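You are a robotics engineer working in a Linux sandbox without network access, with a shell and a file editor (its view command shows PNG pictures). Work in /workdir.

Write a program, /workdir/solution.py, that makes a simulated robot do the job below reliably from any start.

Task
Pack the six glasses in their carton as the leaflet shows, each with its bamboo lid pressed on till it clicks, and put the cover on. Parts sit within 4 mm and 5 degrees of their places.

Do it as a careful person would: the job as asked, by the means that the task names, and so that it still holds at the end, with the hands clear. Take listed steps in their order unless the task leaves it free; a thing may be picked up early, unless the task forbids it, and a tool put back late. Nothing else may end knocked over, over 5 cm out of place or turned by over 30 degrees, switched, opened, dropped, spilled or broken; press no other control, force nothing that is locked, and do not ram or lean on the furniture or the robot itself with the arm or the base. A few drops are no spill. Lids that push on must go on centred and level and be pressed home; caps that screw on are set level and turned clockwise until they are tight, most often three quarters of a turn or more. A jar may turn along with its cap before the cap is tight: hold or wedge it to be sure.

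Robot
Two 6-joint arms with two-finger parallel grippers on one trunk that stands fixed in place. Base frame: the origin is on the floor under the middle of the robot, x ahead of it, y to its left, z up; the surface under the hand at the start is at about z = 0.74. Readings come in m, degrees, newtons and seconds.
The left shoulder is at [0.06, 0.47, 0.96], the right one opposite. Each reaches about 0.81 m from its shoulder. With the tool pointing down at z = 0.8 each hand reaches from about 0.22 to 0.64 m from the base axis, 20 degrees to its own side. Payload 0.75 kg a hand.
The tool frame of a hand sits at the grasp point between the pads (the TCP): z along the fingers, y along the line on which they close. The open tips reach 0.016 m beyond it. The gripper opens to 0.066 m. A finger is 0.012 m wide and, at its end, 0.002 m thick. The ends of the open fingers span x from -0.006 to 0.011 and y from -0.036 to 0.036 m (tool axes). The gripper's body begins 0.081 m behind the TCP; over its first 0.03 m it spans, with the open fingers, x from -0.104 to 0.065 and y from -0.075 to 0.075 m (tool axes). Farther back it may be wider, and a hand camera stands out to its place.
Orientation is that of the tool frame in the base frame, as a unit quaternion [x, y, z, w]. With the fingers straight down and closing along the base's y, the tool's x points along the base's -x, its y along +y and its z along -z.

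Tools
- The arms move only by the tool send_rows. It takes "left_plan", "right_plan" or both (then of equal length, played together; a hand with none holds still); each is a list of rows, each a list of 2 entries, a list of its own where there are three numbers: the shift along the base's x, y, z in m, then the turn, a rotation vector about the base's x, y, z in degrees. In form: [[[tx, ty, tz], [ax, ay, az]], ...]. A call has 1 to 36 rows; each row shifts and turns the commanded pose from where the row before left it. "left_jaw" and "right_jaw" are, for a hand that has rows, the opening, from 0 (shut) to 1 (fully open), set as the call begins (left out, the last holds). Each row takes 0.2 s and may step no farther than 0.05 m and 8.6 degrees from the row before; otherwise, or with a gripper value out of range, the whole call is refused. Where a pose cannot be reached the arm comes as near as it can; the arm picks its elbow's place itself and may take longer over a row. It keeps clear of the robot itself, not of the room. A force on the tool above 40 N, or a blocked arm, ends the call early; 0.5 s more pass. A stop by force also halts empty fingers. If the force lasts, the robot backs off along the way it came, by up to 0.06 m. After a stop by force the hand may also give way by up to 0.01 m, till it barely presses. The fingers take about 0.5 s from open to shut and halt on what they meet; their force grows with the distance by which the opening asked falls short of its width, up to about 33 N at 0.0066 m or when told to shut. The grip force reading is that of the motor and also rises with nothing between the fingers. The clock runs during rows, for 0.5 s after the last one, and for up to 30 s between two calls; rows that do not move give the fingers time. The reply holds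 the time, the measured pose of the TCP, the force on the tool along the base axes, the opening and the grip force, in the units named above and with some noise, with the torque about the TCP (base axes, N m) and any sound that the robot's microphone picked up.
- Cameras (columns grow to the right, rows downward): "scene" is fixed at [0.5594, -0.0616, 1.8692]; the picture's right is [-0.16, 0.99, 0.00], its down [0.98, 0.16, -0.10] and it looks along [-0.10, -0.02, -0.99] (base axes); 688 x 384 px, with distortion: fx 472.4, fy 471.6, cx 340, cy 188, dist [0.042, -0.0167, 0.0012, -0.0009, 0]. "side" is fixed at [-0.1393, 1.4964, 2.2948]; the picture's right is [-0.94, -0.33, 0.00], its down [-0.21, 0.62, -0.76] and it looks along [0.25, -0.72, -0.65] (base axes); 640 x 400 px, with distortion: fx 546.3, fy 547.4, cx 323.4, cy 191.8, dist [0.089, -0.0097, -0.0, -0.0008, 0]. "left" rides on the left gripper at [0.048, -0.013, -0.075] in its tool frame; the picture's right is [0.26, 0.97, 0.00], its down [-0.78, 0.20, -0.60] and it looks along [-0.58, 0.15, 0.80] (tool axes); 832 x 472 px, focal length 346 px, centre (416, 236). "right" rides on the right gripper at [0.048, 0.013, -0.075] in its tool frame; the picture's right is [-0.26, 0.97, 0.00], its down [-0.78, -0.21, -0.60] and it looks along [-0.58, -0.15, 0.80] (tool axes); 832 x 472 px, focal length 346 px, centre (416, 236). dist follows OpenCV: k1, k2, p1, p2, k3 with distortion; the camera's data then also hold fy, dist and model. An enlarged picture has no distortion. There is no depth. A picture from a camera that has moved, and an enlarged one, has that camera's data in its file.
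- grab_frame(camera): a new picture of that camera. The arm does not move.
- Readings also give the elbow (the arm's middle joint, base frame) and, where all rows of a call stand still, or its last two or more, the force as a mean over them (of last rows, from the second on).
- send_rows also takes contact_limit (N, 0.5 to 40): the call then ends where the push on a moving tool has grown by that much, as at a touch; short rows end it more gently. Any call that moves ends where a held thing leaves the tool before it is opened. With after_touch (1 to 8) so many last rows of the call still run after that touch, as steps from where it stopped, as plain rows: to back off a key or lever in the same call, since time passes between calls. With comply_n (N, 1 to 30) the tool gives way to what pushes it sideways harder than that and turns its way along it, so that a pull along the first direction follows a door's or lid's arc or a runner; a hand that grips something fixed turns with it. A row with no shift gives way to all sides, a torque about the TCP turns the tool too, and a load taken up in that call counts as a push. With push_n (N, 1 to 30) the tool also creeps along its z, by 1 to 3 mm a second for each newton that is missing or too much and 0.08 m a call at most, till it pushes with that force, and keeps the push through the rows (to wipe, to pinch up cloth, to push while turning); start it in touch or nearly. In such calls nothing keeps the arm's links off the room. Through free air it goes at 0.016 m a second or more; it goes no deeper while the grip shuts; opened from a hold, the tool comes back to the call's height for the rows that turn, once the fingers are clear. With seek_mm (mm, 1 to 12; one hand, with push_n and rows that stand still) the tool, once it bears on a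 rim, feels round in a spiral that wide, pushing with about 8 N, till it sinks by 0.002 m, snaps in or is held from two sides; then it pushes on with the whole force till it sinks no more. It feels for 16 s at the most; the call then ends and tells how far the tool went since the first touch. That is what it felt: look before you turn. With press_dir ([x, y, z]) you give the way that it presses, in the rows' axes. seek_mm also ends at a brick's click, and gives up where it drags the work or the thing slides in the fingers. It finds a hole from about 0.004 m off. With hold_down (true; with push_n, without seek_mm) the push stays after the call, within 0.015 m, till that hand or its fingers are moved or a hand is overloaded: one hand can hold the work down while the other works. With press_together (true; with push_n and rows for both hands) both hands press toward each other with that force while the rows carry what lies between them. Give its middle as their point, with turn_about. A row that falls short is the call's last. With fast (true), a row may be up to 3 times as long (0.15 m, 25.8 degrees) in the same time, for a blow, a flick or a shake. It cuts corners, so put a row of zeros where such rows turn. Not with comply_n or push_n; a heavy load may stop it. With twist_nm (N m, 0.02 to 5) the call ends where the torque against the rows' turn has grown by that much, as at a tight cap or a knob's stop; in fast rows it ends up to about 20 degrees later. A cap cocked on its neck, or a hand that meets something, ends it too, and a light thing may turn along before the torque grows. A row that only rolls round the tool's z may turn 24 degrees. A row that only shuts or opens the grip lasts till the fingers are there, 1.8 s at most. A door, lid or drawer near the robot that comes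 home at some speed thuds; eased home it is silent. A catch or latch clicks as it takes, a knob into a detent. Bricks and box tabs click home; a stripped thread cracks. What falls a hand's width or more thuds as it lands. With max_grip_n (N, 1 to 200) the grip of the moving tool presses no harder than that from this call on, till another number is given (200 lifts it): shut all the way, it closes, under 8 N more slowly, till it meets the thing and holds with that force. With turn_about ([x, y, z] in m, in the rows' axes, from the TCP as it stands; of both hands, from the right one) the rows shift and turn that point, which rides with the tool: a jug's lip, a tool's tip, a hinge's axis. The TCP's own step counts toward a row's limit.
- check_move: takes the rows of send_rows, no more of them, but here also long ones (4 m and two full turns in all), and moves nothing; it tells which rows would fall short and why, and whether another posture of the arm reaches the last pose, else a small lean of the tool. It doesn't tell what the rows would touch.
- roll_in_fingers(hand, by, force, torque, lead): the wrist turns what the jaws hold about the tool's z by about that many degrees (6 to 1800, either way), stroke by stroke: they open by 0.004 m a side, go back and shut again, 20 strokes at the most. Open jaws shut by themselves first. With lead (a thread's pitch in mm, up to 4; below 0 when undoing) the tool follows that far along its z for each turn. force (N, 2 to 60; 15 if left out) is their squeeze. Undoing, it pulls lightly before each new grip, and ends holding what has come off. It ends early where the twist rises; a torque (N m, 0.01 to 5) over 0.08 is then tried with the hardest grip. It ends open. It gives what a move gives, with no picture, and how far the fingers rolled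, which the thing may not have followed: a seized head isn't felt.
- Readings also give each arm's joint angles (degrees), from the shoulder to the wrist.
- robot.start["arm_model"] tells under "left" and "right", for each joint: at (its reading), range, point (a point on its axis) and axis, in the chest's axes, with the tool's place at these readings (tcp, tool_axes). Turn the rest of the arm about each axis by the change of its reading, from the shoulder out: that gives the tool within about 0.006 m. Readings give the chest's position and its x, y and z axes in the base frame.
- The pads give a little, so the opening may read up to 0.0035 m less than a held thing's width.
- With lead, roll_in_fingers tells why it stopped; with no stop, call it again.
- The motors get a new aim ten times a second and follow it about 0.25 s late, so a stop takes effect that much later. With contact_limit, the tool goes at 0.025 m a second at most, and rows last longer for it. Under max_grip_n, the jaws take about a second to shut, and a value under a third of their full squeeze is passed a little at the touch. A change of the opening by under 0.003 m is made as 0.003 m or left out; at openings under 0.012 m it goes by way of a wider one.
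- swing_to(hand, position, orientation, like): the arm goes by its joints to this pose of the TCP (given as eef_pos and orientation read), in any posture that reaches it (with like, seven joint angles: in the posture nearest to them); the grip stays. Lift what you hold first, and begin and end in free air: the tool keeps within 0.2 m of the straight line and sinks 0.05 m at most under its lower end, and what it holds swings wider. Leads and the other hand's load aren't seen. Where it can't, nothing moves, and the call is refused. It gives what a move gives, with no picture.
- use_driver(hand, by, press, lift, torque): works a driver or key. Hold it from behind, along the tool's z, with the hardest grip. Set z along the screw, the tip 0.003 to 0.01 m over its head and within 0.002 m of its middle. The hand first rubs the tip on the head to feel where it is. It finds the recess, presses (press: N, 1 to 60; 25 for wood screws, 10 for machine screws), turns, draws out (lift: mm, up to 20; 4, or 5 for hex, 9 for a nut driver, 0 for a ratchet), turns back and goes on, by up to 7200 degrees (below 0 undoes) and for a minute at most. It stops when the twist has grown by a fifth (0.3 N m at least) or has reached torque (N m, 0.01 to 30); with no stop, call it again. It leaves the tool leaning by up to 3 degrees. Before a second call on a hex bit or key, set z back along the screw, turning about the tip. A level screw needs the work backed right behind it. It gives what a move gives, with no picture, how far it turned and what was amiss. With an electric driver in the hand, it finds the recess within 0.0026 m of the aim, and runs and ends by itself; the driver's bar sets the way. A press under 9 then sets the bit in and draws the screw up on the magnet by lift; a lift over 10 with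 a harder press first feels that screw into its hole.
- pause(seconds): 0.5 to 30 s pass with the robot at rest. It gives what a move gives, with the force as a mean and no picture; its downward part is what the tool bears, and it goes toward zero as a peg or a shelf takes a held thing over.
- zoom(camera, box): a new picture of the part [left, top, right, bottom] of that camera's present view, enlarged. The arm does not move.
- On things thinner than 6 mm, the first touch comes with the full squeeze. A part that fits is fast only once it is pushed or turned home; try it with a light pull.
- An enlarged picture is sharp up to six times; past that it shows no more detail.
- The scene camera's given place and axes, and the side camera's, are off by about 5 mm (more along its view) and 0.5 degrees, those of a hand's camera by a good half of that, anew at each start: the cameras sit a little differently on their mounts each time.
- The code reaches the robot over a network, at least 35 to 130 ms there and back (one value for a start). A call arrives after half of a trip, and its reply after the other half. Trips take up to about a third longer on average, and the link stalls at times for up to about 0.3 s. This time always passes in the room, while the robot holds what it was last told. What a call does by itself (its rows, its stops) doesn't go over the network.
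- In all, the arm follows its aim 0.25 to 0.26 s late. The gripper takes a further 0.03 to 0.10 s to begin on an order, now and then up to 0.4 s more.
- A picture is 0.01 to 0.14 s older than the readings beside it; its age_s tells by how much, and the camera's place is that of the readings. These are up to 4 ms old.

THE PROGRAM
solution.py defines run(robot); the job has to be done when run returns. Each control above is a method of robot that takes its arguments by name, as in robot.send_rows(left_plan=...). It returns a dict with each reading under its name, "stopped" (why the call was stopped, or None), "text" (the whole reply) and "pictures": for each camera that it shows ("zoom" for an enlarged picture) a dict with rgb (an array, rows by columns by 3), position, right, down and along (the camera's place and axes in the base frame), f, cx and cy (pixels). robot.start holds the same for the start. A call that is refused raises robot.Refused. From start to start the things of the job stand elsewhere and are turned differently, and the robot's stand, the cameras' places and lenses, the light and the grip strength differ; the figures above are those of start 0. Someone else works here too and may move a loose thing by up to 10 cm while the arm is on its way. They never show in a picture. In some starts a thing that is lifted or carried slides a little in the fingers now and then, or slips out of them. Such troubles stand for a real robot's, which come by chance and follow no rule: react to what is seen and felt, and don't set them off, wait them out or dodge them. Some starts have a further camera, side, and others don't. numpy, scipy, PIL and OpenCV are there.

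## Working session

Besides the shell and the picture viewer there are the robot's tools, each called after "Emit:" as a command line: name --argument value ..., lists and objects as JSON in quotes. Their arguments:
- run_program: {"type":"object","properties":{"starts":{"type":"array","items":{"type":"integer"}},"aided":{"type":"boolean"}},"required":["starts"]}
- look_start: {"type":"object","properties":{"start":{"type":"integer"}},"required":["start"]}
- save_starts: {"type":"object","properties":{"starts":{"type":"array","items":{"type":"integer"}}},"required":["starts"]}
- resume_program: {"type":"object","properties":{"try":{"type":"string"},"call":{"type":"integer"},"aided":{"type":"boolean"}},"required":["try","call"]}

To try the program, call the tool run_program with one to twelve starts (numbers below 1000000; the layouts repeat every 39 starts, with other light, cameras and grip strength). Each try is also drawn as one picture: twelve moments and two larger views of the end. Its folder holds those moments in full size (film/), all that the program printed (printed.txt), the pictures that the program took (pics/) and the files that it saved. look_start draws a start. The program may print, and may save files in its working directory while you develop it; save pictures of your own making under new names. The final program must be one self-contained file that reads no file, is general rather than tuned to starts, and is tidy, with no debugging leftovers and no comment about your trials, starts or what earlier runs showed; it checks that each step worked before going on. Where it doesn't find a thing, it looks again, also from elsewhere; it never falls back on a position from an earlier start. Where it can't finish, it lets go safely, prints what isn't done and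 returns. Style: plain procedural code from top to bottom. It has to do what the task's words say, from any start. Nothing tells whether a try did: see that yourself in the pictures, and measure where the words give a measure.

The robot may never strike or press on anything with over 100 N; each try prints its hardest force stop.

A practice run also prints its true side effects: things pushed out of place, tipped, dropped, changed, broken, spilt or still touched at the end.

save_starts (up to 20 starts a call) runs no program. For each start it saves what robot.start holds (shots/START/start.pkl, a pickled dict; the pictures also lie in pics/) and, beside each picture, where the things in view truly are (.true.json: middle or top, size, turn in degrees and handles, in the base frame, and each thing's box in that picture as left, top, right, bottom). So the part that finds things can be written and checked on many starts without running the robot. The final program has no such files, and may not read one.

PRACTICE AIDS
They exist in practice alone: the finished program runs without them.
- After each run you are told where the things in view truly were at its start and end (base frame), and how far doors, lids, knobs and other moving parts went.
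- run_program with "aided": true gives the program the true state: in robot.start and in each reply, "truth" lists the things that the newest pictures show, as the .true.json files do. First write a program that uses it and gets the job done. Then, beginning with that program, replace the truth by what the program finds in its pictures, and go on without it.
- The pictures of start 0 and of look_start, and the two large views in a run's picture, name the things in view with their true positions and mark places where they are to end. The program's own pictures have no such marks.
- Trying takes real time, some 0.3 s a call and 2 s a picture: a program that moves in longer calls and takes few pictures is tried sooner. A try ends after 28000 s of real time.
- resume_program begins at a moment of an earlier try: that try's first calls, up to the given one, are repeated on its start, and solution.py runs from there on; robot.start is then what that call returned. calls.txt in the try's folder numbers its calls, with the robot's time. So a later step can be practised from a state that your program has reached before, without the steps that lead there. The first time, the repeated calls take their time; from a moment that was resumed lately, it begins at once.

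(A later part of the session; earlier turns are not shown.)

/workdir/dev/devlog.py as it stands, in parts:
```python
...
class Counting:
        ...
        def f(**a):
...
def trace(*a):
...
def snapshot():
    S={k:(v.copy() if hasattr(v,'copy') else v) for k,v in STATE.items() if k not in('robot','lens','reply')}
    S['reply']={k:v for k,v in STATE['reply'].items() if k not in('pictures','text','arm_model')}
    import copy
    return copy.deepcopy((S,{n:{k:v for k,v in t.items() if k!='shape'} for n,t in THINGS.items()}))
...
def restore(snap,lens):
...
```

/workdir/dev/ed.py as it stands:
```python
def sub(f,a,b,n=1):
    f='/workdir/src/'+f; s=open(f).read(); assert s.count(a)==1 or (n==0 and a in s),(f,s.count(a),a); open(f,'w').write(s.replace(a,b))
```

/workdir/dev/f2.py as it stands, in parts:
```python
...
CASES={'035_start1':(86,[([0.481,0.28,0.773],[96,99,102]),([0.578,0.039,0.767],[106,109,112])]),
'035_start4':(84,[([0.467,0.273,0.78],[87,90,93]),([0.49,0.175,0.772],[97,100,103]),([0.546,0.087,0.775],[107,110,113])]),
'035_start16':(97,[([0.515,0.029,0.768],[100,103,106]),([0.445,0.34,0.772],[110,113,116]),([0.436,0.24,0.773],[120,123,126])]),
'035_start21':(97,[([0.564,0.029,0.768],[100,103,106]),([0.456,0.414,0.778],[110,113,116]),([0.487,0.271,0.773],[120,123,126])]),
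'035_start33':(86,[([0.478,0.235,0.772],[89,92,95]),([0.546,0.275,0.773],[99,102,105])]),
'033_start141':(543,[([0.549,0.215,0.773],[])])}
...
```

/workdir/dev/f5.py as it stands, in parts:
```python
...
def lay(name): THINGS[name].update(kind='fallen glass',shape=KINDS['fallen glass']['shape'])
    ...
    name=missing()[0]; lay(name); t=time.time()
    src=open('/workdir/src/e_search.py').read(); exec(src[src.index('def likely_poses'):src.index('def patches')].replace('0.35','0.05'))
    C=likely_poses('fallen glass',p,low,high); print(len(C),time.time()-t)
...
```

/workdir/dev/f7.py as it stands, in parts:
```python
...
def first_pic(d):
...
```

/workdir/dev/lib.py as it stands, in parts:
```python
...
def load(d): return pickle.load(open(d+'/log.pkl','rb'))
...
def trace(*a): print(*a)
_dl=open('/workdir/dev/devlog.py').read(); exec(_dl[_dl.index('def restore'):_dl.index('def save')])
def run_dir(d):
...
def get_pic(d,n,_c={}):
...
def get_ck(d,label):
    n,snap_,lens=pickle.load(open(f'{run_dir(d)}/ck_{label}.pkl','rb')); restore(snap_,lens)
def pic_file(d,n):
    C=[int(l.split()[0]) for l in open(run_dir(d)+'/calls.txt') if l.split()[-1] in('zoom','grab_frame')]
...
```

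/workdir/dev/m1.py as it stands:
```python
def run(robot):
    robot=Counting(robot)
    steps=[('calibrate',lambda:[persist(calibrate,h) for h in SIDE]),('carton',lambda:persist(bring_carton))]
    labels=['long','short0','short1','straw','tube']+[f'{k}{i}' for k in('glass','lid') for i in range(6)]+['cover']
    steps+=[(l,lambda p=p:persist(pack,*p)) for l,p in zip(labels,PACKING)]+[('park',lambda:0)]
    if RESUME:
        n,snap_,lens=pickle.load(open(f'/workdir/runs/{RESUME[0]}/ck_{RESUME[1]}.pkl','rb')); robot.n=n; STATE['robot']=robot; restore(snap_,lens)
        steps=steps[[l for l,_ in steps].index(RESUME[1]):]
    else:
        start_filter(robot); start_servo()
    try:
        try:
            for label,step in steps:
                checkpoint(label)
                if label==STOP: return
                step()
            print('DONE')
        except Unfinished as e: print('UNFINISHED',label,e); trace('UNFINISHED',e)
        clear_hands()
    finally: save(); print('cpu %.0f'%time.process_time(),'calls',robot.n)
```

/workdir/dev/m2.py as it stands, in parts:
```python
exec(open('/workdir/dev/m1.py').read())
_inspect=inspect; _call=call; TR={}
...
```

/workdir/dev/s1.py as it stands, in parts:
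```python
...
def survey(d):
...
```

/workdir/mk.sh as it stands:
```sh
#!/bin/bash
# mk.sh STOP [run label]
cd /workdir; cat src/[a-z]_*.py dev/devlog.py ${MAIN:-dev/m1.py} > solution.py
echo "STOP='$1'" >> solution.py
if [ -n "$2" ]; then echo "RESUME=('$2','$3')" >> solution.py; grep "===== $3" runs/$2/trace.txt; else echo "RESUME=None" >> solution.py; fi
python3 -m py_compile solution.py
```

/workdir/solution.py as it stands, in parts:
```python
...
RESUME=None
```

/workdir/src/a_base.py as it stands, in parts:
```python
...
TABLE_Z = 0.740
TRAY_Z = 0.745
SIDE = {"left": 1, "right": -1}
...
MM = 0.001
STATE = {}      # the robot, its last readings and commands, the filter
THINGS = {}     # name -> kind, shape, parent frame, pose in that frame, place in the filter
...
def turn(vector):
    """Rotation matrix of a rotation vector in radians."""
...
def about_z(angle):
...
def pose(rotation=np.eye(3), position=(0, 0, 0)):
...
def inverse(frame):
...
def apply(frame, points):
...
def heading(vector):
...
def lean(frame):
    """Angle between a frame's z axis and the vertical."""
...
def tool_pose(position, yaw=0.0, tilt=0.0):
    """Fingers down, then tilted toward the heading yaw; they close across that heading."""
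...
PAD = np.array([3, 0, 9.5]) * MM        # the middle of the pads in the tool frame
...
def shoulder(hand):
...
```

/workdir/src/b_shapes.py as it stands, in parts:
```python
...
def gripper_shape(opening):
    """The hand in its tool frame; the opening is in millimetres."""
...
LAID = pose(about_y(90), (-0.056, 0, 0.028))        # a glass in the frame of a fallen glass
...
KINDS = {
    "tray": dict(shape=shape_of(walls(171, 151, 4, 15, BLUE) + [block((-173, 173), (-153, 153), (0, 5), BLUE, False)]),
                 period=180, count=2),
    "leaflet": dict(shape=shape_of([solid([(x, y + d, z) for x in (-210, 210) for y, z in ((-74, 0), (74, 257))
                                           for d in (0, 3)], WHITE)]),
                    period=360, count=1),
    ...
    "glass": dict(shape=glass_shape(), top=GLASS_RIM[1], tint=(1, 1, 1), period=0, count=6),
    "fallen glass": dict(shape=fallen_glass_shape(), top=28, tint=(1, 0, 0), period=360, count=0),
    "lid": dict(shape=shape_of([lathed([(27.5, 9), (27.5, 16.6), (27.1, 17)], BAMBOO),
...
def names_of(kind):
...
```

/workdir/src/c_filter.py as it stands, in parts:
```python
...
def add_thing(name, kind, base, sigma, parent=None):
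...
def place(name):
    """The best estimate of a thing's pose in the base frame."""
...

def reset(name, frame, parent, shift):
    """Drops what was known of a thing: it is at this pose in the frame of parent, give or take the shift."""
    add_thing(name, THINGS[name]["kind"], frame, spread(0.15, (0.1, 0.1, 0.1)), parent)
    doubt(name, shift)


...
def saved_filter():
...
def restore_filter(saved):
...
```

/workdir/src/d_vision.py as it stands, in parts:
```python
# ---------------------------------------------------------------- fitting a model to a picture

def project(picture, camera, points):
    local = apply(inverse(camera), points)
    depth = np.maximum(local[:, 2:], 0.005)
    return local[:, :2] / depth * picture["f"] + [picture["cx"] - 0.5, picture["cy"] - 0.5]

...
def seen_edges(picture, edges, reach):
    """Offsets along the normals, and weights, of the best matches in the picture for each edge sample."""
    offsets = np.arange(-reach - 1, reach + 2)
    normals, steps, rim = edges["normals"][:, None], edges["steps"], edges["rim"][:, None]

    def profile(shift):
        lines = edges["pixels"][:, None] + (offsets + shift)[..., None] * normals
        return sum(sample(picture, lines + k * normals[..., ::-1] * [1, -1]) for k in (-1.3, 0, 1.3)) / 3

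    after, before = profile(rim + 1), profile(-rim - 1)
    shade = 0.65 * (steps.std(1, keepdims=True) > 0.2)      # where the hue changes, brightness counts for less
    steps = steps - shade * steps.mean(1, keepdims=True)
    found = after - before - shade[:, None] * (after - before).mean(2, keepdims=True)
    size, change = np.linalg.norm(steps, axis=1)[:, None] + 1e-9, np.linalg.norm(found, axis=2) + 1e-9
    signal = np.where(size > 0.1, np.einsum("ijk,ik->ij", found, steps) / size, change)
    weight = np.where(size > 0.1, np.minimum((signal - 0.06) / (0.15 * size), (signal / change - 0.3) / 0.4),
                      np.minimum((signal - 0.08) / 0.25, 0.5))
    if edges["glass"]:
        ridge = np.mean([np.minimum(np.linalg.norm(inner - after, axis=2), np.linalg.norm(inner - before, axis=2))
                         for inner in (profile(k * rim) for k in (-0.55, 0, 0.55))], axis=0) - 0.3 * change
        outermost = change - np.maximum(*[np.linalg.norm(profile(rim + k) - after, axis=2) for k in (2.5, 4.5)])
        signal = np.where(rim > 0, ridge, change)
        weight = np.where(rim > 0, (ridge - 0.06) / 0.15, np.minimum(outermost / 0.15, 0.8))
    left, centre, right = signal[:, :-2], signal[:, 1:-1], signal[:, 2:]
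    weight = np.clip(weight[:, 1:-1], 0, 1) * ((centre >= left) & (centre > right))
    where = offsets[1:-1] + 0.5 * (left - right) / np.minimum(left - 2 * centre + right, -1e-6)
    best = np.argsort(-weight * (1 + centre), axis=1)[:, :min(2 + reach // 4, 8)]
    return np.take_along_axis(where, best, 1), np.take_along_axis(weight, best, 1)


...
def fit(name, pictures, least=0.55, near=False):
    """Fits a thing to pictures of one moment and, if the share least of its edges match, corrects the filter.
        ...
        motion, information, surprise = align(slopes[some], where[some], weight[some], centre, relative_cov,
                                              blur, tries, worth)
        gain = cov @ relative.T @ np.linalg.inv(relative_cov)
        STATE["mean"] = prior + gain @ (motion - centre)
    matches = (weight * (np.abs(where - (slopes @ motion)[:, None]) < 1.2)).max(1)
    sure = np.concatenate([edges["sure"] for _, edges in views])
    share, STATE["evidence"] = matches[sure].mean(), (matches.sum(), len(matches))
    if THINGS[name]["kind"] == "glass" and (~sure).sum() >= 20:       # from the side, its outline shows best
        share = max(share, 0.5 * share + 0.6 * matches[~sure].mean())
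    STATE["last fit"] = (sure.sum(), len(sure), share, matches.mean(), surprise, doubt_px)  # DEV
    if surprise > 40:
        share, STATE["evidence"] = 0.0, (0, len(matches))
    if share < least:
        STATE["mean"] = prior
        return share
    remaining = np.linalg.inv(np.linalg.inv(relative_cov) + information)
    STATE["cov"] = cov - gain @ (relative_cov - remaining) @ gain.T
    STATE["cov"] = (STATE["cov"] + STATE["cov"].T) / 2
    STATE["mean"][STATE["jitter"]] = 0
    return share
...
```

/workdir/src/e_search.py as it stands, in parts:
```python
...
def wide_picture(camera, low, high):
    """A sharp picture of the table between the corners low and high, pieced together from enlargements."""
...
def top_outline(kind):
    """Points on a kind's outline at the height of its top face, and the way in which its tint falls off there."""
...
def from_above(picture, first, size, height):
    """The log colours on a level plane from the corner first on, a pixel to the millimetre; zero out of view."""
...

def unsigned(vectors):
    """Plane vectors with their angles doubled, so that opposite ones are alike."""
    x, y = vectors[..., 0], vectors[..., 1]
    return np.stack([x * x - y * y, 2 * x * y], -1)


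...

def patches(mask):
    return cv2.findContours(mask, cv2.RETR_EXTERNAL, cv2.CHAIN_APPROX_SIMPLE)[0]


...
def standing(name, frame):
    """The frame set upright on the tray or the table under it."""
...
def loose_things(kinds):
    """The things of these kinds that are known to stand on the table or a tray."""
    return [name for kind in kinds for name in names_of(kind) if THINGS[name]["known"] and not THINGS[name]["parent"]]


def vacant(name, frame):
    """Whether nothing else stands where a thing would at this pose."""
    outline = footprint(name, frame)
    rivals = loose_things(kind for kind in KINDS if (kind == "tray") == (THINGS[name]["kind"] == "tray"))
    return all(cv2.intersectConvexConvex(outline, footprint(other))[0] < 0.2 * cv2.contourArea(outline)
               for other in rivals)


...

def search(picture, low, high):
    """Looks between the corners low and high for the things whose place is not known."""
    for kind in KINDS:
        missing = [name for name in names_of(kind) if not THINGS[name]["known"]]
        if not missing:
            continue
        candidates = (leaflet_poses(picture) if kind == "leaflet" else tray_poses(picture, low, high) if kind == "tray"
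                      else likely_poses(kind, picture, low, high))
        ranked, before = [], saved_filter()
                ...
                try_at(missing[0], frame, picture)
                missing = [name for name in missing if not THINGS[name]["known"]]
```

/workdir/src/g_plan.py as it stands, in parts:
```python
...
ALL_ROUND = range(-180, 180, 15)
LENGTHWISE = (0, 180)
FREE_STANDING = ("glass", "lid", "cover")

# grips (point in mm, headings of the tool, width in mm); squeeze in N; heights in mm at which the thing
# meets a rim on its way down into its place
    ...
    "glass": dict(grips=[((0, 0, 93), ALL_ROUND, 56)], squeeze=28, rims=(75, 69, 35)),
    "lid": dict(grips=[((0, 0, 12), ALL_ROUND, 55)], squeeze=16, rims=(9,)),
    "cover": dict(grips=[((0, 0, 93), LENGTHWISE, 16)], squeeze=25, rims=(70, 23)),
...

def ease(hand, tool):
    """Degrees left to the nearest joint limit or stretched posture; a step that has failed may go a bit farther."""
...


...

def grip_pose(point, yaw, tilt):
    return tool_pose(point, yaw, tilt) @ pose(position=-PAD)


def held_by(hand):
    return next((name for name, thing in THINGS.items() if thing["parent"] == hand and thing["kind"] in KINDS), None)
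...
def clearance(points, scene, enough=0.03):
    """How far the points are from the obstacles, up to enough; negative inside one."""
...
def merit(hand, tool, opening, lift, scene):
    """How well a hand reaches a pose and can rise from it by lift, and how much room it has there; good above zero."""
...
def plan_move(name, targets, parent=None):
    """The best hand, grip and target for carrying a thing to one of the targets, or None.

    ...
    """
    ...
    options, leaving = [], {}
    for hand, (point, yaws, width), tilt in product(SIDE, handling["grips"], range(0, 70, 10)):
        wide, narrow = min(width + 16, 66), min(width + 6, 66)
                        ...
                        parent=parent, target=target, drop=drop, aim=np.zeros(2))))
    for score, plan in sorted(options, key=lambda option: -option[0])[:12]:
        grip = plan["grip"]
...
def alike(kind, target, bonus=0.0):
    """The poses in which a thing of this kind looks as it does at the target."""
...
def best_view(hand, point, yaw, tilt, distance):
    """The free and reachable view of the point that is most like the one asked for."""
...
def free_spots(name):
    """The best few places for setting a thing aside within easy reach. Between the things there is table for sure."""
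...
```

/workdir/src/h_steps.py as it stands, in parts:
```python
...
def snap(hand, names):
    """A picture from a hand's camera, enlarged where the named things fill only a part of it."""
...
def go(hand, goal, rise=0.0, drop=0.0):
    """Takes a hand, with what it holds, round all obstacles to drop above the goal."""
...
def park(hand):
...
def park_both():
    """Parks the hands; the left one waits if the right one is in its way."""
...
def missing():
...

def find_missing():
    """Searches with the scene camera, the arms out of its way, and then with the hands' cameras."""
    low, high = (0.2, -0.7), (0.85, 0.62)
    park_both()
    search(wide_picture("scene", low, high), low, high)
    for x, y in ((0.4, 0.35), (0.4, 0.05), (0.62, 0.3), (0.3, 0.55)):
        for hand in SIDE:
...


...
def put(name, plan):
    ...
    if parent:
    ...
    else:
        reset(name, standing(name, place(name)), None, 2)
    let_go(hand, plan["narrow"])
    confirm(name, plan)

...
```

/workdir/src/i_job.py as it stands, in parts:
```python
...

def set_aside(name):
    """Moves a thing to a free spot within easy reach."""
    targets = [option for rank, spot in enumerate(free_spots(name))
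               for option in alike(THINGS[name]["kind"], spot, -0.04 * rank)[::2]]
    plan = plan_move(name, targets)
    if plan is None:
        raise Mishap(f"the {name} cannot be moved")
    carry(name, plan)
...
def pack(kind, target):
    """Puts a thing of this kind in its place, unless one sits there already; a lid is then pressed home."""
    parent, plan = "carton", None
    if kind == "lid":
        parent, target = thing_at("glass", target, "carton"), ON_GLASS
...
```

```bash
cd /workdir/dev && python3 - <<'E'
from ed import sub
s=open('/workdir/src/e_search.py').read()
a=s[s.index('def unsigned'):s.index('def patches')]
sub('e_search.py',a,'''def colour_slopes(picture, first, size, height):
    """How each log colour changes along x and y on that plane."""
    colours = cv2.GaussianBlur(from_above(picture, first, size, height), (0, 0), 0.7)
    return np.stack(np.gradient(colours, axis=(1, 0)), -1)


def unsigned(vectors):
    """Plane vectors with their angles doubled, so that opposite ones are alike."""
    x, y = vectors[..., 0], vectors[..., 1]
    return np.stack([x * x - y * y, 2 * x * y], -1)


def edge_map(kind, picture, first, size):
    """The directions of the edges at the height of a kind's top face.

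    A fallen glass is faint and may be lighter or darker than the ground, so for it only those edges count
    that the first picture of the table does not have, and without their sign.
    """
    height = (TABLE_Z if kind == "carton" else TRAY_Z) + KINDS[kind]["top"] * MM
    slopes = colour_slopes(picture, first, size, height)
    if kind == "fallen glass":
        change = slopes - colour_slopes(STATE["first picture"], first, size, height)
        strength, news = ((part ** 2).sum((2, 3))[..., None] for part in (slopes, change))
        return unsigned(slopes).sum(2) / (strength + 0.025 ** 2) * np.minimum(news / (strength + 1e-9), 1)
    slope = np.einsum("ijkl,k->ijl", slopes, np.float32(KINDS[kind]["tint"]))
    return slope / (np.linalg.norm(slope, axis=2, keepdims=True) + 0.03)


def likely_poses(kind, picture, low, high):
    """The poses between the corners low and high where the top outline matches best, with their scores."""
    points, outward = top_outline(kind)
    margin = int(np.linalg.norm(points, axis=1).max() / MM) + 4
    coarse = 2 if KINDS[kind]["period"] else 1
    first = np.array(low) - margin * MM
    size = (np.subtract(high, low) / MM + 2 * margin).astype(int) // coarse * coarse
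    edges = cv2.resize(edge_map(kind, picture, first, size), tuple(size // coarse), interpolation=cv2.INTER_AREA)
    half = margin // coarse
    best, best_angle = -1, 0
    for angle in np.arange(0, max(KINDS[kind]["period"], 1), 2.0):
        spin = about_z(angle)[:2, :2].T
        columns, rows = np.round(points @ spin / (coarse * MM) + half).astype(int).T
        template = np.zeros((2 * half + 1, 2 * half + 1, 2), np.float32)
        ways = unsigned(outward @ spin) if kind == "fallen glass" else -outward @ spin
        np.add.at(template, (rows, columns), ways / len(points))
        score = cv2.matchTemplate(edges, template, cv2.TM_CCORR)
        best_angle, best = np.where(score > best, angle, best_angle), np.maximum(score, best)
    peaks = np.argwhere((best == cv2.dilate(best, np.ones((11, 11)))) & (best > 0.3))
    peaks = peaks[np.argsort(-best[tuple(peaks.T)])[:150]]
    return [(best[row, column], pose(about_z(best_angle[row, column]),
                                     [*(first + (np.array([column, row]) + half + 0.5) * coarse * MM - MM / 2), 0]))
            for row, column in peaks]


''')
sub('b_shapes.py','top=28, tint=(1, 0, 0), period=360, count=0','top=28, period=360, count=0')
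E
cat > f8.py <<'E'
from f2 import *
import lib
lib.trace=lambda *a:0
from f5 import lay
from f7 import first_pic
OUT=[]
for d,(w,G) in CASES.items():
    p0=first_pic(d); p=get_pic(d,w); low,high=(0.2,-0.7),(0.85,0.62)
    search(p,low,high); name=missing()[0]; lay(name); STATE['first picture']=p0
    known={n:(place(n),THINGS[n]['known']) for n in names_of('glass')}
    C=[c for c in likely_poses('fallen glass',p,low,high) if vacant(name,c[1])]
    for P,ns in G:
        c=[c for c in C if np.linalg.norm(c[1][:2,3]-P[:2])<0.04][0]
        OUT.append((d,w,P,ns,standing(name,c[1]),name)); print(d,P,'%.2f'%c[0],(c[1][:2,3]-P[:2])/MM,heading(c[1][:3,0]))
pickle.dump(OUT,open('fallen.pkl','wb'))
E
python3 f8.py
cat > f9.py <<'E'
from f2 import *
import lib
lib.trace=lambda *a:0
from f5 import lay
OUT=pickle.load(open('fallen.pkl','rb')); ims=[]
for d,w,P,ns,frame,name in OUT:
    print(d,P)
    for n in [w]+[n+1 for n in ns]:
        p=get_pic(d,n); name=[m for m in names_of('glass') if not THINGS[m]['known']][0]; lay(name); before=saved_filter(); R=[]
        for flip in (0,180):
            restore_filter(before); reset(name,frame@pose(about_z(flip)),None,8); t=time.time()
            s=fit(name,[p],0.1) or 0; f=place(name)
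            R.append('%.2f ev %3.0f/%3d err %s pitch %4.1f yaw %6.1f'%(s,*STATE['evidence'],((apply(f,(0,0,0.028))-P)/MM).round(0),np.degrees(np.arcsin(f[2,0])),heading(f[:3,0])))
        print('   ',n,' | '.join(R))
E
python3 f9.py
```

```text
035_start1 [0.481, 0.28, 0.773] 0.56 [-4.5 10.5] 76.0
035_start1 [0.578, 0.039, 0.767] 0.48 [-1.5 -0.5] 170.0
035_start4 [0.467, 0.273, 0.78] 0.57 [-2.5 -4.5] 2.0
035_start4 [0.49, 0.175, 0.772] 0.58 [-1.5 -6.5] 58.00000000000001
035_start4 [0.546, 0.087, 0.775] 0.47 [-5.5 -2.5] 150.0
035_start16 [0.515, 0.029, 0.768] 0.33 [-2.5  1.5] 158.0
035_start16 [0.445, 0.34, 0.772] 0.49 [-4.5  2.5] 128.0
035_start16 [0.436, 0.24, 0.773] 0.47 [-1.5  8.5] 112.0
035_start21 [0.564, 0.029, 0.768] 0.54 [ 6.5 -2.5] 176.0
035_start21 [0.456, 0.414, 0.778] 0.48 [2.5 6.5] 88.0
035_start21 [0.487, 0.271, 0.773] 0.53 [-8.5 -6.5] 29.999999999999996
035_start33 [0.478, 0.235, 0.772] 0.53 [4.5 3.5] 82.0
035_start33 [0.546, 0.275, 0.773] 0.57 [2.5 1.5] 114.00000000000001
033_start141 [0.549, 0.215, 0.773] 0.50 [ 5.5 -0.5] 90.0
035_start1 [0.481, 0.28, 0.773]
    86 0.45 ev  81/181 err [-1. 20.  2.] pitch  1.7 yaw   77.3 | 0.67 ev 117/175 err [-5.  1. -2.] pitch -0.2 yaw -103.5
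    97 0.49 ev  85/174 err [-5.  2.  1.] pitch  2.0 yaw   77.2 | 0.59 ev 101/171 err [-4.  1. -0.] pitch  0.1 yaw -103.7
    100 0.45 ev  80/179 err [-1. 14.  0.] pitch -2.0 yaw   75.3 | 0.65 ev 114/175 err [-3.  3. -1.] pitch  1.1 yaw -104.1
    103 0.38 ev  64/170 err [-2. -0. -2.] pitch -1.9 yaw   75.1 | 0.50 ev  90/180 err [-5. -0.  0.] pitch -1.3 yaw -103.2
035_start1 [0.578, 0.039, 0.767]
    86 0.53 ev  95/179 err [-5.  2. -2.] pitch  2.5 yaw  170.7 | 0.45 ev  78/173 err [-6.  3.  0.] pitch -4.3 yaw  -11.3
    107 0.58 ev 101/173 err [-2.  0. -1.] pitch -1.3 yaw  171.2 | 0.49 ev  86/174 err [-1.  1. -0.] pitch -3.4 yaw  -11.3
    110 0.61 ev 103/170 err [-1.  2. -1.] pitch -1.4 yaw  170.3 | 0.46 ev  83/180 err [-0.  2. -1.] pitch -0.5 yaw   -9.9
    113 0.56 ev  85/150 err [-2. -3. -2.] pitch -0.1 yaw  170.3 | 0.42 ev  64/154 err [-1. -3. -2.] pitch -0.7 yaw  -10.9
035_start4 [0.467, 0.273, 0.78]
    84 0.53 ev  97/182 err [-4. -4. -7.] pitch -0.1 yaw    3.0 | 0.64 ev 110/173 err [-3. -4. -6.] pitch  5.5 yaw -176.3
    88 0.49 ev  80/164 err [-2. -7. -6.] pitch -4.6 yaw    5.3 | 0.58 ev  97/167 err [-0. -7. -6.] pitch  6.1 yaw -175.4
    91 0.39 ev  65/164 err [-1. -3. -6.] pitch -4.9 yaw    2.2 | 0.58 ev  95/164 err [-2. -3. -4.] pitch  8.0 yaw -177.0
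    94 0.45 ev  70/158 err [-4. -5. -3.] pitch -6.6 yaw    4.7 | 0.55 ev  80/144 err [-5. -4. -2.] pitch  7.1 yaw -174.7
035_start4 [0.49, 0.175, 0.772]
    84 0.50 ev  74/147 err [-3. -5. -2.] pitch -0.5 yaw   58.9 | 0.59 ev  91/156 err [-3. -4. -3.] pitch  0.6 yaw -120.5
    98 0.48 ev  78/164 err [-3. -5.  2.] pitch  2.6 yaw   60.8 | 0.59 ev  91/154 err [-3. -6.  1.] pitch  3.7 yaw -122.8
    101 0.53 ev  94/177 err [ 0. -6. -1.] pitch  0.1 yaw   59.3 | 0.64 ev 109/171 err [ 1. -6. -2.] pitch -0.2 yaw -120.3
    104 0.49 ev  85/172 err [-2. -7. -0.] pitch -2.0 yaw   59.4 | 0.56 ev 101/179 err [-3. -6.  1.] pitch -0.5 yaw -120.0
035_start4 [0.546, 0.087, 0.775]
    84 0.58 ev 104/179 err [-4. -4. -9.] pitch  7.5 yaw  150.6 | 0.54 ev  93/173 err [-4. -4. -7.] pitch -5.1 yaw  -28.6
    108 0.58 ev  97/167 err [-4. -5. -5.] pitch  8.4 yaw  150.8 | 0.46 ev  76/167 err [-4. -5. -5.] pitch -7.5 yaw  -28.3
    111 0.59 ev  88/149 err [-3. -4. -5.] pitch  7.2 yaw  148.4 | 0.47 ev  68/145 err [-3. -3. -5.] pitch -6.8 yaw  -32.7
    114 0.56 ev  66/118 err [-6. -8. -5.] pitch  6.9 yaw  152.1 | 0.49 ev  53/109 err [-6. -8. -5.] pitch -6.6 yaw  -27.4
035_start16 [0.515, 0.029, 0.768]
    97 0.47 ev  47/100 err [-1.  2. -2.] pitch -4.8 yaw  157.1 | 0.50 ev  53/106 err [-2.  2. -1.] pitch  3.9 yaw  -22.3
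    101 0.55 ev  74/135 err [ 0. -0. -2.] pitch -1.8 yaw  159.7 | 0.42 ev  57/135 err [ 0. -0. -2.] pitch -1.0 yaw  -19.7
    104 0.54 ev  56/103 err [ 3.  2. -3.] pitch -0.1 yaw  159.9 | 0.47 ev  48/102 err [ 2.  1. -1.] pitch -4.4 yaw  -17.9
    107 0.59 ev 105/179 err [-1. -0. -0.] pitch  1.7 yaw  158.1 | 0.46 ev  79/172 err [-1. -2. -2.] pitch  0.4 yaw  -21.7
035_start16 [0.445, 0.34, 0.772]
    97 0.49 ev  86/177 err [-2. -2.  1.] pitch  2.4 yaw  127.9 | 0.41 ev  73/176 err [-2. -3.  2.] pitch -4.6 yaw  -50.6
    111 0.45 ev  78/172 err [-2.  0. -0.] pitch -2.4 yaw  126.6 | 0.40 ev  72/179 err [ 0.  1. -2.] pitch  1.5 yaw  -53.7
    114 0.54 ev  94/175 err [-1.  1. -0.] pitch -0.2 yaw  126.7 | 0.43 ev  76/178 err [-1.  1.  0.] pitch  2.5 yaw  -55.2
    117 0.60 ev 104/172 err [-1. -1.  0.] pitch  0.9 yaw  127.2 | 0.45 ev  79/176 err [-2. -0.  1.] pitch -1.6 yaw  -53.8
035_start16 [0.436, 0.24, 0.773]
    97 0.44 ev  78/178 err [-2.  1. -2.] pitch  1.5 yaw  113.3 | 0.46 ev  78/171 err [-2.  1. -2.] pitch -3.9 yaw  -65.3
    121 0.50 ev  90/179 err [ 1. -0. -2.] pitch  0.2 yaw  113.1 | 0.42 ev  76/182 err [ 2.  0. -2.] pitch  1.1 yaw  -67.5
    124 0.54 ev  95/177 err [-0.  2. -0.] pitch -0.7 yaw  112.3 | 0.48 ev  85/177 err [-1.  2. -0.] pitch  2.4 yaw  -68.6
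    127 0.62 ev 108/174 err [-0. -2. -2.] pitch -1.0 yaw  113.1 | 0.44 ev  79/180 err [-1. -1. -1.] pitch  0.3 yaw  -66.9
035_start21 [0.564, 0.029, 0.768]
    97 0.62 ev  68/109 err [-1.  0. -2.] pitch -0.6 yaw  176.7 | 0.52 ev  72/139 err [-1.  0. -2.] pitch  6.1 yaw   -5.1
    101 0.67 ev  68/101 err [-3.  0.  1.] pitch -2.1 yaw  177.6 | 0.57 ev  76/133 err [-4.  1.  1.] pitch  2.5 yaw   -2.2
    104 0.79 ev  72/ 91 err [-5.  1.  2.] pitch -0.6 yaw  176.7 | 0.57 ev  72/126 err [-6.  1.  2.] pitch  2.0 yaw   -3.3
    107 0.51 ev  93/181 err [ 3. -5. -2.] pitch -0.4 yaw  177.0 | 0.37 ev  62/165 err [ 2. -2. -0.] pitch -2.5 yaw   -5.1
035_start21 [0.456, 0.414, 0.778]
    97 0.62 ev 110/177 err [ 2.  4. -7.] pitch -2.7 yaw   86.2 | 0.53 ev  94/178 err [ 2.  4. -7.] pitch  2.6 yaw  -93.9
    111 0.56 ev 100/180 err [ 2.  1. -1.] pitch  8.4 yaw   90.2 | 0.39 ev  69/177 err [ 2.  1. -3.] pitch -2.4 yaw  -92.4
    114 0.58 ev 106/183 err [ 1.  3. -2.] pitch  6.6 yaw   89.2 | 0.50 ev  89/177 err [ 2.  4. -2.] pitch -5.4 yaw  -92.1
    117 0.57 ev 100/174 err [ 2. -1. -3.] pitch  5.5 yaw   88.8 | 0.45 ev  81/179 err [ 5. -2. -6.] pitch -1.6 yaw  -93.8
035_start21 [0.487, 0.271, 0.773]
    97 0.48 ev  83/173 err [ 1.  0. -3.] pitch -2.4 yaw   31.5 | 0.52 ev  93/179 err [ 0. -0. -3.] pitch -0.6 yaw -148.5
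    121 0.50 ev  91/182 err [ 3. -3. -2.] pitch  0.6 yaw   32.5 | 0.62 ev 110/178 err [ 3. -2. -1.] pitch  0.2 yaw -148.8
    124 0.45 ev  81/179 err [ 0. -0.  1.] pitch -1.8 yaw   31.5 | 0.60 ev 105/174 err [ 2.  0. -1.] pitch -0.6 yaw -148.4
    127 0.52 ev  95/182 err [ 1. -2. -0.] pitch  1.0 yaw   33.1 | 0.54 ev  96/179 err [ 1. -2. -0.] pitch  0.5 yaw -148.3
035_start33 [0.478, 0.235, 0.772]
    86 0.60 ev 104/173 err [ 3.  0. -2.] pitch  2.4 yaw   83.3 | 0.55 ev  96/175 err [ 3.  1. -2.] pitch -3.6 yaw  -96.9
    90 0.58 ev  98/169 err [ 3. -1.  1.] pitch  2.1 yaw   84.1 | 0.52 ev  94/181 err [ 1. -1.  3.] pitch  1.6 yaw  -98.0
    93 0.49 ev  82/169 err [ 3. -1.  1.] pitch  2.1 yaw   83.9 | 0.47 ev  80/169 err [ 4.  1. -0.] pitch  1.3 yaw  -97.8
    96 0.55 ev  96/174 err [ 3. -2. -1.] pitch -1.2 yaw   82.6 | 0.38 ev  68/180 err [ 2. -3.  1.] pitch -1.9 yaw  -95.9
035_start33 [0.546, 0.275, 0.773]
    86 0.44 ev  74/167 err [ 3.  0. -3.] pitch  2.5 yaw  113.9 | 0.38 ev  62/161 err [ 2.  0. -2.] pitch -3.4 yaw  -64.4
    100 0.52 ev  93/178 err [ 3. -0. -0.] pitch  1.6 yaw  113.9 | 0.43 ev  79/184 err [ 5. -0. -2.] pitch  1.0 yaw  -67.3
    103 0.51 ev  91/179 err [ 3.  0. -0.] pitch -0.5 yaw  112.6 | 0.43 ev  78/180 err [ 3.  1. -1.] pitch  0.7 yaw  -66.5
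    106 0.62 ev 109/176 err [ 3. -1. -2.] pitch -0.9 yaw  113.0 | 0.40 ev  70/174 err [ 3. -1. -1.] pitch -0.5 yaw  -66.7
033_start141 [0.549, 0.215, 0.773]
    543 0.55 ev  84/152 err [ 5. -5. -3.] pitch  2.7 yaw   95.8 | 0.64 ev  89/139 err [ 6. -4. -5.] pitch  1.8 yaw  -87.1
```

```bash
cd /workdir && grep -H -E "left the tool|left the|no longer" runs/*/trace.txt | cut -c1-170 | head -40; ls runs | wc -l
```

```text
runs/017_start28/trace.txt: 766  1127 SOUND [("left joints allow a turn about the tool's z of", [300.0, -40.0]), ('stopped in row 7 (left hand)', 'the held thing left the
runs/017_start28/trace.txt: 766  1127 STOPPED left stopped in row 7 (left hand): the held thing left the tool; the commanded pose is now the measured one
runs/017_start28/trace.txt: 766  1127 MISHAP stopped in row 7 (left hand): the held thing left the tool; the commanded pose is now the measured one
runs/017_start28/trace.txt: 766  1127 UNFINISHED stopped in row 7 (left hand): the held thing left the tool; the commanded pose is now the measured one
runs/018_start28/trace.txt: 522   768 STOPPED left stopped in row 8 (left hand): the held thing left the tool; the commanded pose is now the measured one
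runs/018_start28/trace.txt: 522   768 MISHAP stopped in row 8 (left hand): the held thing left the tool; the commanded pose is now the measured one 0.0
runs/018_start7/trace.txt: 671   946 STOPPED left stopped in row 8 (left hand): the held thing left the tool; the commanded pose is now the measured one
runs/018_start7/trace.txt: 671   946 MISHAP stopped in row 8 (left hand): the held thing left the tool; the commanded pose is now the measured one 0.0399
runs/021_start64/trace.txt:  49    96 STOPPED right stopped in row 9 (right hand): the held thing left the tool; the commanded pose is now the measured one
runs/021_start64/trace.txt:  49    96 MISHAP in carry stopped in row 9 (right hand): the held thing left the tool; the commanded pose is now the measured one 0.0027
runs/021_start64/trace.txt:  54   103 MISHAP stopped in row 9 (right hand): the held thing left the tool; the commanded pose is now the measured one
runs/031_start50/trace.txt: 923  1239 STOPPED left stopped in row 21 (left hand): the held thing left the tool; the commanded pose is now the measured one
runs/031_start50/trace.txt: 935  1266 MISHAP in carry the lid 3 has left the tool 0.0
runs/031_start84/trace.txt: 956  1267 STOPPED right stopped in row 7 (right hand): the held thing left the tool; the commanded pose is now the measured one
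runs/031_start84/trace.txt: 956  1267 MISHAP in carry stopped in row 7 (right hand): the held thing left the tool; the commanded pose is now the measured one 0.0
runs/031_start84/trace.txt: 961  1274 MISHAP stopped in row 7 (right hand): the held thing left the tool; the commanded pose is now the measured one
runs/033_start137/trace.txt:  62   121 STOPPED right stopped in row 8 (right hand): the held thing left the tool; the commanded pose is now the measured one
runs/033_start137/trace.txt:  62   121 MISHAP in carry stopped in row 8 (right hand): the held thing left the tool; the commanded pose is now the measured one 0.022
runs/033_start137/trace.txt:  67   128 MISHAP stopped in row 8 (right hand): the held thing left the tool; the commanded pose is now the measured one
runs/033_start137/trace.txt: 421   591 STOPPED left stopped in row 6 (left hand): the held thing left the tool; the commanded pose is now the measured one
runs/033_start137/trace.txt: 421   591 MISHAP in carry stopped in row 6 (left hand): the held thing left the tool; the commanded pose is now the measured one 0.0246
runs/033_start137/trace.txt: 426   598 MISHAP stopped in row 6 (left hand): the held thing left the tool; the commanded pose is now the measured one
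runs/033_start141/trace.txt:  53   108 STOPPED right stopped in row 5 (right hand): the held thing left the tool; the commanded pose is now the measured one
runs/033_start141/trace.txt:  53   108 MISHAP in carry stopped in row 5 (right hand): the held thing left the tool; the commanded pose is now the measured one 0.008
runs/033_start141/trace.txt:  58   115 MISHAP stopped in row 5 (right hand): the held thing left the tool; the commanded pose is now the measured one
runs/033_start141/trace.txt: 526   717 STOPPED left stopped in row 9 (left hand): the held thing left the tool; the commanded pose is now the measured one
runs/033_start141/trace.txt: 526   717 MISHAP in carry stopped in row 9 (left hand): the held thing left the tool; the commanded pose is now the measured one 0.0065
runs/033_start141/trace.txt: 531   725 MISHAP stopped in row 9 (left hand): the held thing left the tool; the commanded pose is now the measured one
95
```

```bash
cd /workdir && cat dev/m4.py; sed -n '/===== glass3/,$p' runs/033_start141/trace.txt | cut -c1-150 | grep -v -E "look|  off|push" | head -50
```

```text
def run(robot):
    d,n=CASE
    robot=Counting(robot,n); lens,L=pickle.load(open(f'/workdir/runs/{d}/log.pkl','rb'))
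    STATE['robot']=robot; restore([e for e in L if e[0]=='pic' and e[1]<=n][-1][3],lens); del L
    take_readings(robot.start); STATE['command']=dict.fromkeys(SIDE)
    J=lambda t:print(t,*[STATE['reply'][h+'_joint angles'] for h in SIDE],*[STATE['reply'][h+'_eef_pos'] for h in SIDE])
    exec(EXP,{**globals(),**locals()})
 510   696 ===== glass3
 514   696 check can:84 gl1:96 gl5:86 gl6:86 li1:- li2:100 li3:- li4:99 li5:97 li6:- cor:100 
 514   696 plan glass 5 left tilt 20 score 0.55 yaw 15 to -30
 522   710  at grip [ 1.2 -0.5  0.7]
 523   712  width 55.0 26.5
 526   714 SOUND send_rows thud
 526   717 STOPPED left stopped in row 9 (left hand): the held thing left the tool; the commanded pose is now the measured one
 526   717 MISHAP in carry stopped in row 9 (left hand): the held thing left the tool; the commanded pose is now the measured one 0.0065
 531   725 MISHAP stopped in row 9 (left hand): the held thing left the tool; the commanded pose is now the measured one
 543   736 glass 0.79
 545   742 glass
 548   750 glass
 551   760 glass
 554   772 glass
 557   783 glass
 560   794 glass
 563   802 glass
 566   808 glass
 567   811 MISHAP cannot find: glass 5
 576   811 glass 0.81
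 578   817 glass
 581   826 glass
 584   835 glass
 587   847 glass
 590   858 glass
 593   868 glass
 596   877 glass
 599   883 glass
 600   886 MISHAP cannot find: glass 5
 609   886 glass 0.80 0.80
 611   892 glass
 614   900 glass
 617   911 glass
 620   922 glass
 623   933 glass
 626   944 glass
 629   952 glass
 632   958 glass
 633   961 MISHAP cannot find: glass 5
 642   961 glass 0.82 0.59
 644   967 glass
 647   975 glass
 650   985 glass
 653   997 glass
 656  1008 glass
 659  1018 glass
 662  1027 glass
 665  1033 glass
 666  1036 MISHAP cannot find: glass 5
 675  1036 glass 0.83
```

```bash
cd /workdir/dev && python3 - <<'E'
from ed import sub
sub('d_vision.py','''        share = max(share, 0.5 * share + 0.6 * matches[~sure].mean())
''','''        share = max(share, 0.5 * share + 0.6 * matches[~sure].mean())
    elif THINGS[name]["kind"] == "fallen glass":
        share /= OUTLINE_WEIGHT
''')
sub('d_vision.py','np.minimum(outermost / 0.15, 0.8))','np.minimum(outermost / 0.15, OUTLINE_WEIGHT))')
sub('d_vision.py','''# ---------------------------------------------------------------- fitting a model to a picture

''','''# ---------------------------------------------------------------- fitting a model to a picture

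OUTLINE_WEIGHT = 0.8        # the most that a match on the faint outline of a glass counts for


''')
sub('c_filter.py','''def reset(name, frame, parent, shift):
    """Drops what was known of a thing: it is at this pose in the frame of parent, give or take the shift."""
    add_thing(name, THINGS[name]["kind"], frame,''','''def reset(name, frame, parent, shift, kind=None):
    """Drops what was known of a thing: it is at this pose in the frame of parent, give or take the shift."""
    add_thing(name, kind or THINGS[name]["kind"], frame,''')
sub('e_search.py','''    """The things of these kinds that are known to stand on the table or a tray."""
    return [name for kind in kinds for name in names_of(kind) if THINGS[name]["known"] and not THINGS[name]["parent"]]''',
'''    """The things of these kinds that are known to be on the table or a tray."""
    return [name for name, thing in THINGS.items() if thing["kind"] in kinds and thing["known"] and not thing["parent"]]''')
sub('e_search.py','''loose_things(kind for kind in KINDS if (kind == "tray") == (THINGS[name]["kind"] == "tray"))''','''loose_things([kind for kind in KINDS if (kind == "tray") == (THINGS[name]["kind"] == "tray")])''')
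sub('e_search.py','''def search(picture, low, high):
    """Looks between the corners low and high for the things whose place is not known."""
    for kind in KINDS:
        missing = [name for name in names_of(kind) if not THINGS[name]["known"]]
        if not missing:
            continue
''','''def unknown(kind, posture=None):
    """The things of a kind whose place is not known; from now on they are sought upright or in this posture."""
    names = [name for name in names_of(kind) if not THINGS[name]["known"]]
    for name in names:
        THINGS[name].update(kind=posture or kind, shape=KINDS[posture or kind]["shape"])
    return names


def search(picture, low, high):
    """Looks between the corners low and high for the things whose place is not known."""
    for kind in KINDS:
        missing = unknown(kind)
        if not missing:
            continue
''')
sub('e_search.py','''                missing = [name for name in missing if not THINGS[name]["known"]]''','''                missing = unknown(kind)''')
sub('g_plan.py','''FREE_STANDING = ("glass", "lid", "cover")''','''FREE_STANDING = ("glass", "fallen glass", "lid", "cover")''')
sub('g_plan.py','''    "lid": dict(grips''','''    "fallen glass": dict(grips=[((x, 0, 28), LENGTHWISE, 56) for x in (5, 25)], tilts=range(-50, 60, 10), squeeze=28,
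                         rims=()),
    "lid": dict(grips''')
sub('g_plan.py','''product(SIDE, handling["grips"], range(0, 70, 10))''','''product(SIDE, handling["grips"], handling.get("tilts", range(0, 70, 10)))''')
sub('h_steps.py','''def find_missing():
    """Searches with the scene camera, the arms out of its way, and then with the hands' cameras."""
    low, high = (0.2, -0.7), (0.85, 0.62)
    park_both()
    search(wide_picture("scene", low, high), low, high)
''','''def survey(name, frame):
    """Looks from three sides at a place where a glass may have fallen; its outline tells which end is the mouth."""
    hand, point = "left" if frame[1, 3] > 0 else "right", apply(frame, (0, 0, 0.028))
    ways, shares = (frame, frame @ pose(about_z(180))), np.zeros(2)
    for swing in (-50, 50, 0):
        go(hand, best_view(hand, point, heading(point - shoulder(hand)) + swing, 0, 0.25))
        for index, way in enumerate(ways):
            reset(name, way, None, 8)
            picture = picture if index else snap(hand, [name])
            shares[index] += (fit(name, [picture], least=np.inf) or 0) / 3
    trace("survey", name, point, shares)  # DEV
    reset(name, ways[shares.argmax()], None, 8)
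    THINGS[name]["known"] = shares.max() >= 0.55
    if THINGS[name]["known"]:
        fit(name, [picture])
    park(hand)


def find_missing():
    """Searches with the scene camera, the arms out of its way, and then with the hands' cameras."""
    low, high = (0.2, -0.7), (0.85, 0.62)
    park_both()
    picture = wide_picture("scene", low, high)
    STATE.setdefault("first picture", picture)
    search(picture, low, high)
    for _, frame in likely_poses("fallen glass", picture, low, high)[:5] if unknown("glass") else ():
        for name in unknown("glass", "fallen glass")[:1]:
            if vacant(name, frame):
                with suppress(Mishap):
                    survey(name, standing(name, frame))
''')
sub('h_steps.py','''    else:
        reset(name, standing(name, place(name)), None, 2)
''','''    elif lean(place(name)) > 45:
        reset(name, standing(name, place(name) @ LAID), None, 2, "glass")
    else:
        reset(name, standing(name, place(name)), None, 2)
''')
sub('i_job.py','''def set_aside(name):
    """Moves a thing to a free spot within easy reach."""
    targets = [option for rank, spot in enumerate(free_spots(name))
               for option in alike(THINGS[name]["kind"], spot, -0.04 * rank)[::2]]
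    plan = plan_move(name, targets)
''','''def set_aside(name):
    """Stands a thing on a free spot within easy reach."""
    kind, posture = ("glass", inverse(LAID)) if THINGS[name]["kind"] == "fallen glass" else (THINGS[name]["kind"], pose())
    targets = [(target @ posture, bonus) for rank, spot in enumerate(free_spots(name))
               for target, bonus in alike(kind, spot, -0.04 * rank)[::2]]
    plan = plan_move(name, targets)
''')
sub('i_job.py','''    parent, plan = "carton", None
''','''    for fallen in loose_things(["fallen glass"]):
        if not loose_things(["glass"]):
            set_aside(fallen)
    parent, plan = "carton", None
''')
E
python3 - <<'E'
f='/workdir/dev/devlog.py'; s=open(f).read()
s=s.replace("not in('robot','lens','reply')","not in('robot','lens','reply','first picture')")
s+='''def load_first(d):
    lens,L=pickle.load(open(f'/workdir/runs/{d}/log.pkl','rb')); p=dict([e for e in L if e[0]=='pic'][0][2]); p['rgb']=cv2.imdecode(p['png'],1); STATE['first picture']=p
'''
open(f,'w').write(s)
f='/workdir/dev/m1.py'; s=open(f).read()
s=s.replace("restore(snap_,lens)\n","restore(snap_,lens); load_first(FIRST if 'FIRST' in globals() else RESUME[0])\n"); open(f,'w').write(s)
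E
cat > g1.py <<'E'
from lib import *
import lib
lib.trace=lambda *a:0
# feasibility of standing up, over positions and headings; state: 141 with only the fallen glass left loose
p=get_pic('033_start141',543); STATE['failures']=0
for n in names_of('glass'):
    if THINGS[n]['parent'] is None: THINGS[n]['known']=False
for h in SIDE: print(place(h)[:3,3])
for xy in ((0.55,0.21),(0.46,0.3),(0.56,0.04),(0.45,0.45),(0.62,0.33)):
    R=[]
    for yaw in range(0,360,30):
        reset('glass 5',standing('glass 5',pose(about_z(yaw),(*xy,0))),None,1,'fallen glass'); t=time.time()
        name='glass 5'
        targets=[(target@inverse(LAID),b) for rank,spot in enumerate(free_spots(name)) for target,b in alike('glass',spot,-0.04*rank)[::2]]
        pl=plan_move(name,targets)
        R.append('%d:%s'%(yaw,'-' if pl is None else '%s%d'%(pl['hand'][0],pl['tilt'])))
    print(xy,*R,'%.1fs'%(time.time()-t),flush=True)
E
python3 g1.py
```

```text
[0.218 0.719 1.086]
[ 0.219 -0.72   1.081]
(0.55, 0.21) 0:l0 30:l0 60:l-10 90:l-10 120:l-20 150:l20 180:l-20 210:l-20 240:l-10 270:l0 300:l0 330:l0 0.5s
(0.46, 0.3) 0:l-20 30:l-20 60:l-20 90:l-20 120:l-10 150:l-20 180:l-10 210:l-20 240:l-20 270:l-10 300:l-20 330:l-20 0.7s
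(0.56, 0.04) 0:- 30:- 60:- 90:l-30 120:l-20 150:l30 180:l-20 210:- 240:- 270:- 300:- 330:- 0.5s
(0.45, 0.45) 0:l-20 30:l-20 60:l-20 90:l-20 120:l-20 150:l-10 180:- 210:l-10 240:l-20 270:l-20 300:l-20 330:l-20 1.1s
(0.62, 0.33) 0:l0 30:- 60:l0 90:l-10 120:l20 150:l20 180:l20 210:l-10 240:l-10 270:l0 300:l0 330:- 0.8s
```

```bash
cd /workdir/dev && python3 - <<'E'
from ed import sub
s=open('/workdir/src/g_plan.py').read()
a=s[s.index('# grips (point in mm'):s.index('def ease')]
sub('g_plan.py',a,'''
def grips(points, yaws, width, tilts=range(0, 70, 10), rolls=(0,)):
    """Tool poses in a thing's frame, the pads at these points (in mm), each with its slant and the width gripped."""
    return [(pose(turn(np.radians([roll, 0, 0])), np.array(point) * MM) @ tool_pose((0, 0, 0), yaw, tilt)
             @ pose(position=-PAD), np.hypot(tilt, roll), width)
            for point, tilt, yaw, roll in product(points, tilts, yaws, rolls)]


# grips; squeeze in N; heights in mm at which the thing meets a rim on its way down into its place
HANDLING = {
    "carton": dict(grips=grips([(x, 63, 68) for x in (-45, 0, 35)], LENGTHWISE, 30)
                   + grips([(0, -78.75, 48)], LENGTHWISE, 7.5)
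                   + grips([(-96.75, 14, 48), (96.75, 14, 48)], (90, 270), 7.5), squeeze=12, rims=()),
    "long divider": dict(grips=grips([(0, 0, 64)], LENGTHWISE, 3), squeeze=25, rims=(74, 51)),
    "short divider": dict(grips=grips([(-24, 0, 65), (24, 0, 65)], LENGTHWISE, 3), squeeze=25, rims=(80, 26)),
    "straw box": dict(grips=grips([(0, 0, 90)], LENGTHWISE, 20), squeeze=10, rims=(74,)),
    "brush tube": dict(grips=grips([(0, 0, 102)], ALL_ROUND, 21), squeeze=8, rims=(74,)),
    "glass": dict(grips=grips([(0, 0, 93)], ALL_ROUND, 56), squeeze=28, rims=(75, 69, 35)),
    "fallen glass": dict(grips=grips([(5, 0, 28), (25, 0, 28)], LENGTHWISE, 56, range(-50, 60, 10), (-24, -12, 0, 12, 24)),
                         squeeze=28, rims=()),
    "lid": dict(grips=grips([(0, 0, 12)], ALL_ROUND, 55), squeeze=16, rims=(9,)),
    "cover": dict(grips=grips([(0, 0, 93)], LENGTHWISE, 16), squeeze=25, rims=(70, 23)),
}


''')
sub('g_plan.py','''def grip_pose(point, yaw, tilt):
    return tool_pose(point, yaw, tilt) @ pose(position=-PAD)


''','')
s=open('/workdir/src/g_plan.py').read()
a=s[s.index('    for hand, (point, yaws, width), tilt in product'):s.index('    for score, plan in sorted(options')]
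sub('g_plan.py',a,'''    for hand, (grip, tilt, width) in product(SIDE, handling["grips"]):
        wide, narrow = min(width + 16, 66), min(width + 6, 66)
        taking = merit(hand, frame @ grip, wide, 0.04, scene)
        if taking <= 0 or clearance(apply(frame @ grip, gripper_shape(wide)["points"]), itself) < 0.003:
            continue
        whim = 0.2 * STATE["failures"] * STATE["random"].random()
        for target, bonus in targets:
            tool = base @ target @ grip
            key = (hand, narrow, *tool.round(5).flat)
            if key not in leaving:
                leaving[key] = merit(hand, tool, narrow, drop, scene)
            if leaving[key] > 0:
                score = min(taking, leaving[key]) + 0.2 * (taking + leaving[key]) - (tilt / 55) ** 2 + bonus
                options.append((score + whim, dict(
                    hand=hand, grip=grip, tilt=tilt, width=width * MM, wide=wide * MM, narrow=narrow * MM,
                    parent=parent, target=target, drop=drop, aim=np.zeros(2))))
''')
E
grep -n "grip_pose" ../src/*.py; python3 g1.py
```

```text
[0.218 0.719 1.086]
[ 0.219 -0.72   1.081]
(0.55, 0.21) 0:l24 30:l26 60:l23 90:l10 120:l20 150:l23 180:l20 210:l20 240:l23 270:l15 300:l26 330:l0 2.5s
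(0.46, 0.3) 0:l20 30:l20 60:l20 90:l20 120:l32 150:l23 180:l23 210:l20 240:l20 270:l10 300:l20 330:l20 3.2s
(0.56, 0.04) 0:- 30:l24 60:l24 90:l23 120:l20 150:l30 180:l32 210:l24 240:r51 270:- 300:- 330:- 1.0s
(0.45, 0.45) 0:l20 30:l20 60:l20 90:l20 120:l20 150:l23 180:l15 210:l23 240:l20 270:l20 300:l20 330:l20 3.9s
(0.62, 0.33) 0:l0 30:l24 60:l26 90:l10 120:l20 150:l20 180:l23 210:l10 240:l23 270:l15 300:l15 330:l12 2.1s
```

```bash
cd /workdir && python3 - <<'E'
import pickle
lens,L=pickle.load(open('runs/033_start141/log.pkl','rb'))
e=[e for e in L if e[0]=='pic' and e[1]==543][0]
pickle.dump((543,e[3],lens),open('runs/033_start141/ck_glass3_.pkl','wb'))
f='dev/m1.py'; s=open(f).read(); s=s.replace("index(RESUME[1])","index(RESUME[1].rstrip('_'))"); open(f,'w').write(s)
E
./mk.sh lid0 033_start141 glass3_; tail -3 solution.py; sed -n 541,545p runs/033_start141/calls.txt
```

```text
    finally: save(); print('cpu %.0f'%time.process_time(),'calls',robot.n)
STOP='lid0'
RESUME=('033_start141','glass3_')
541 737.2 s zoom
542 737.4 s zoom
543 737.6 s zoom
544 742.2 s send_rows
545 742.3 s grab_frame
```

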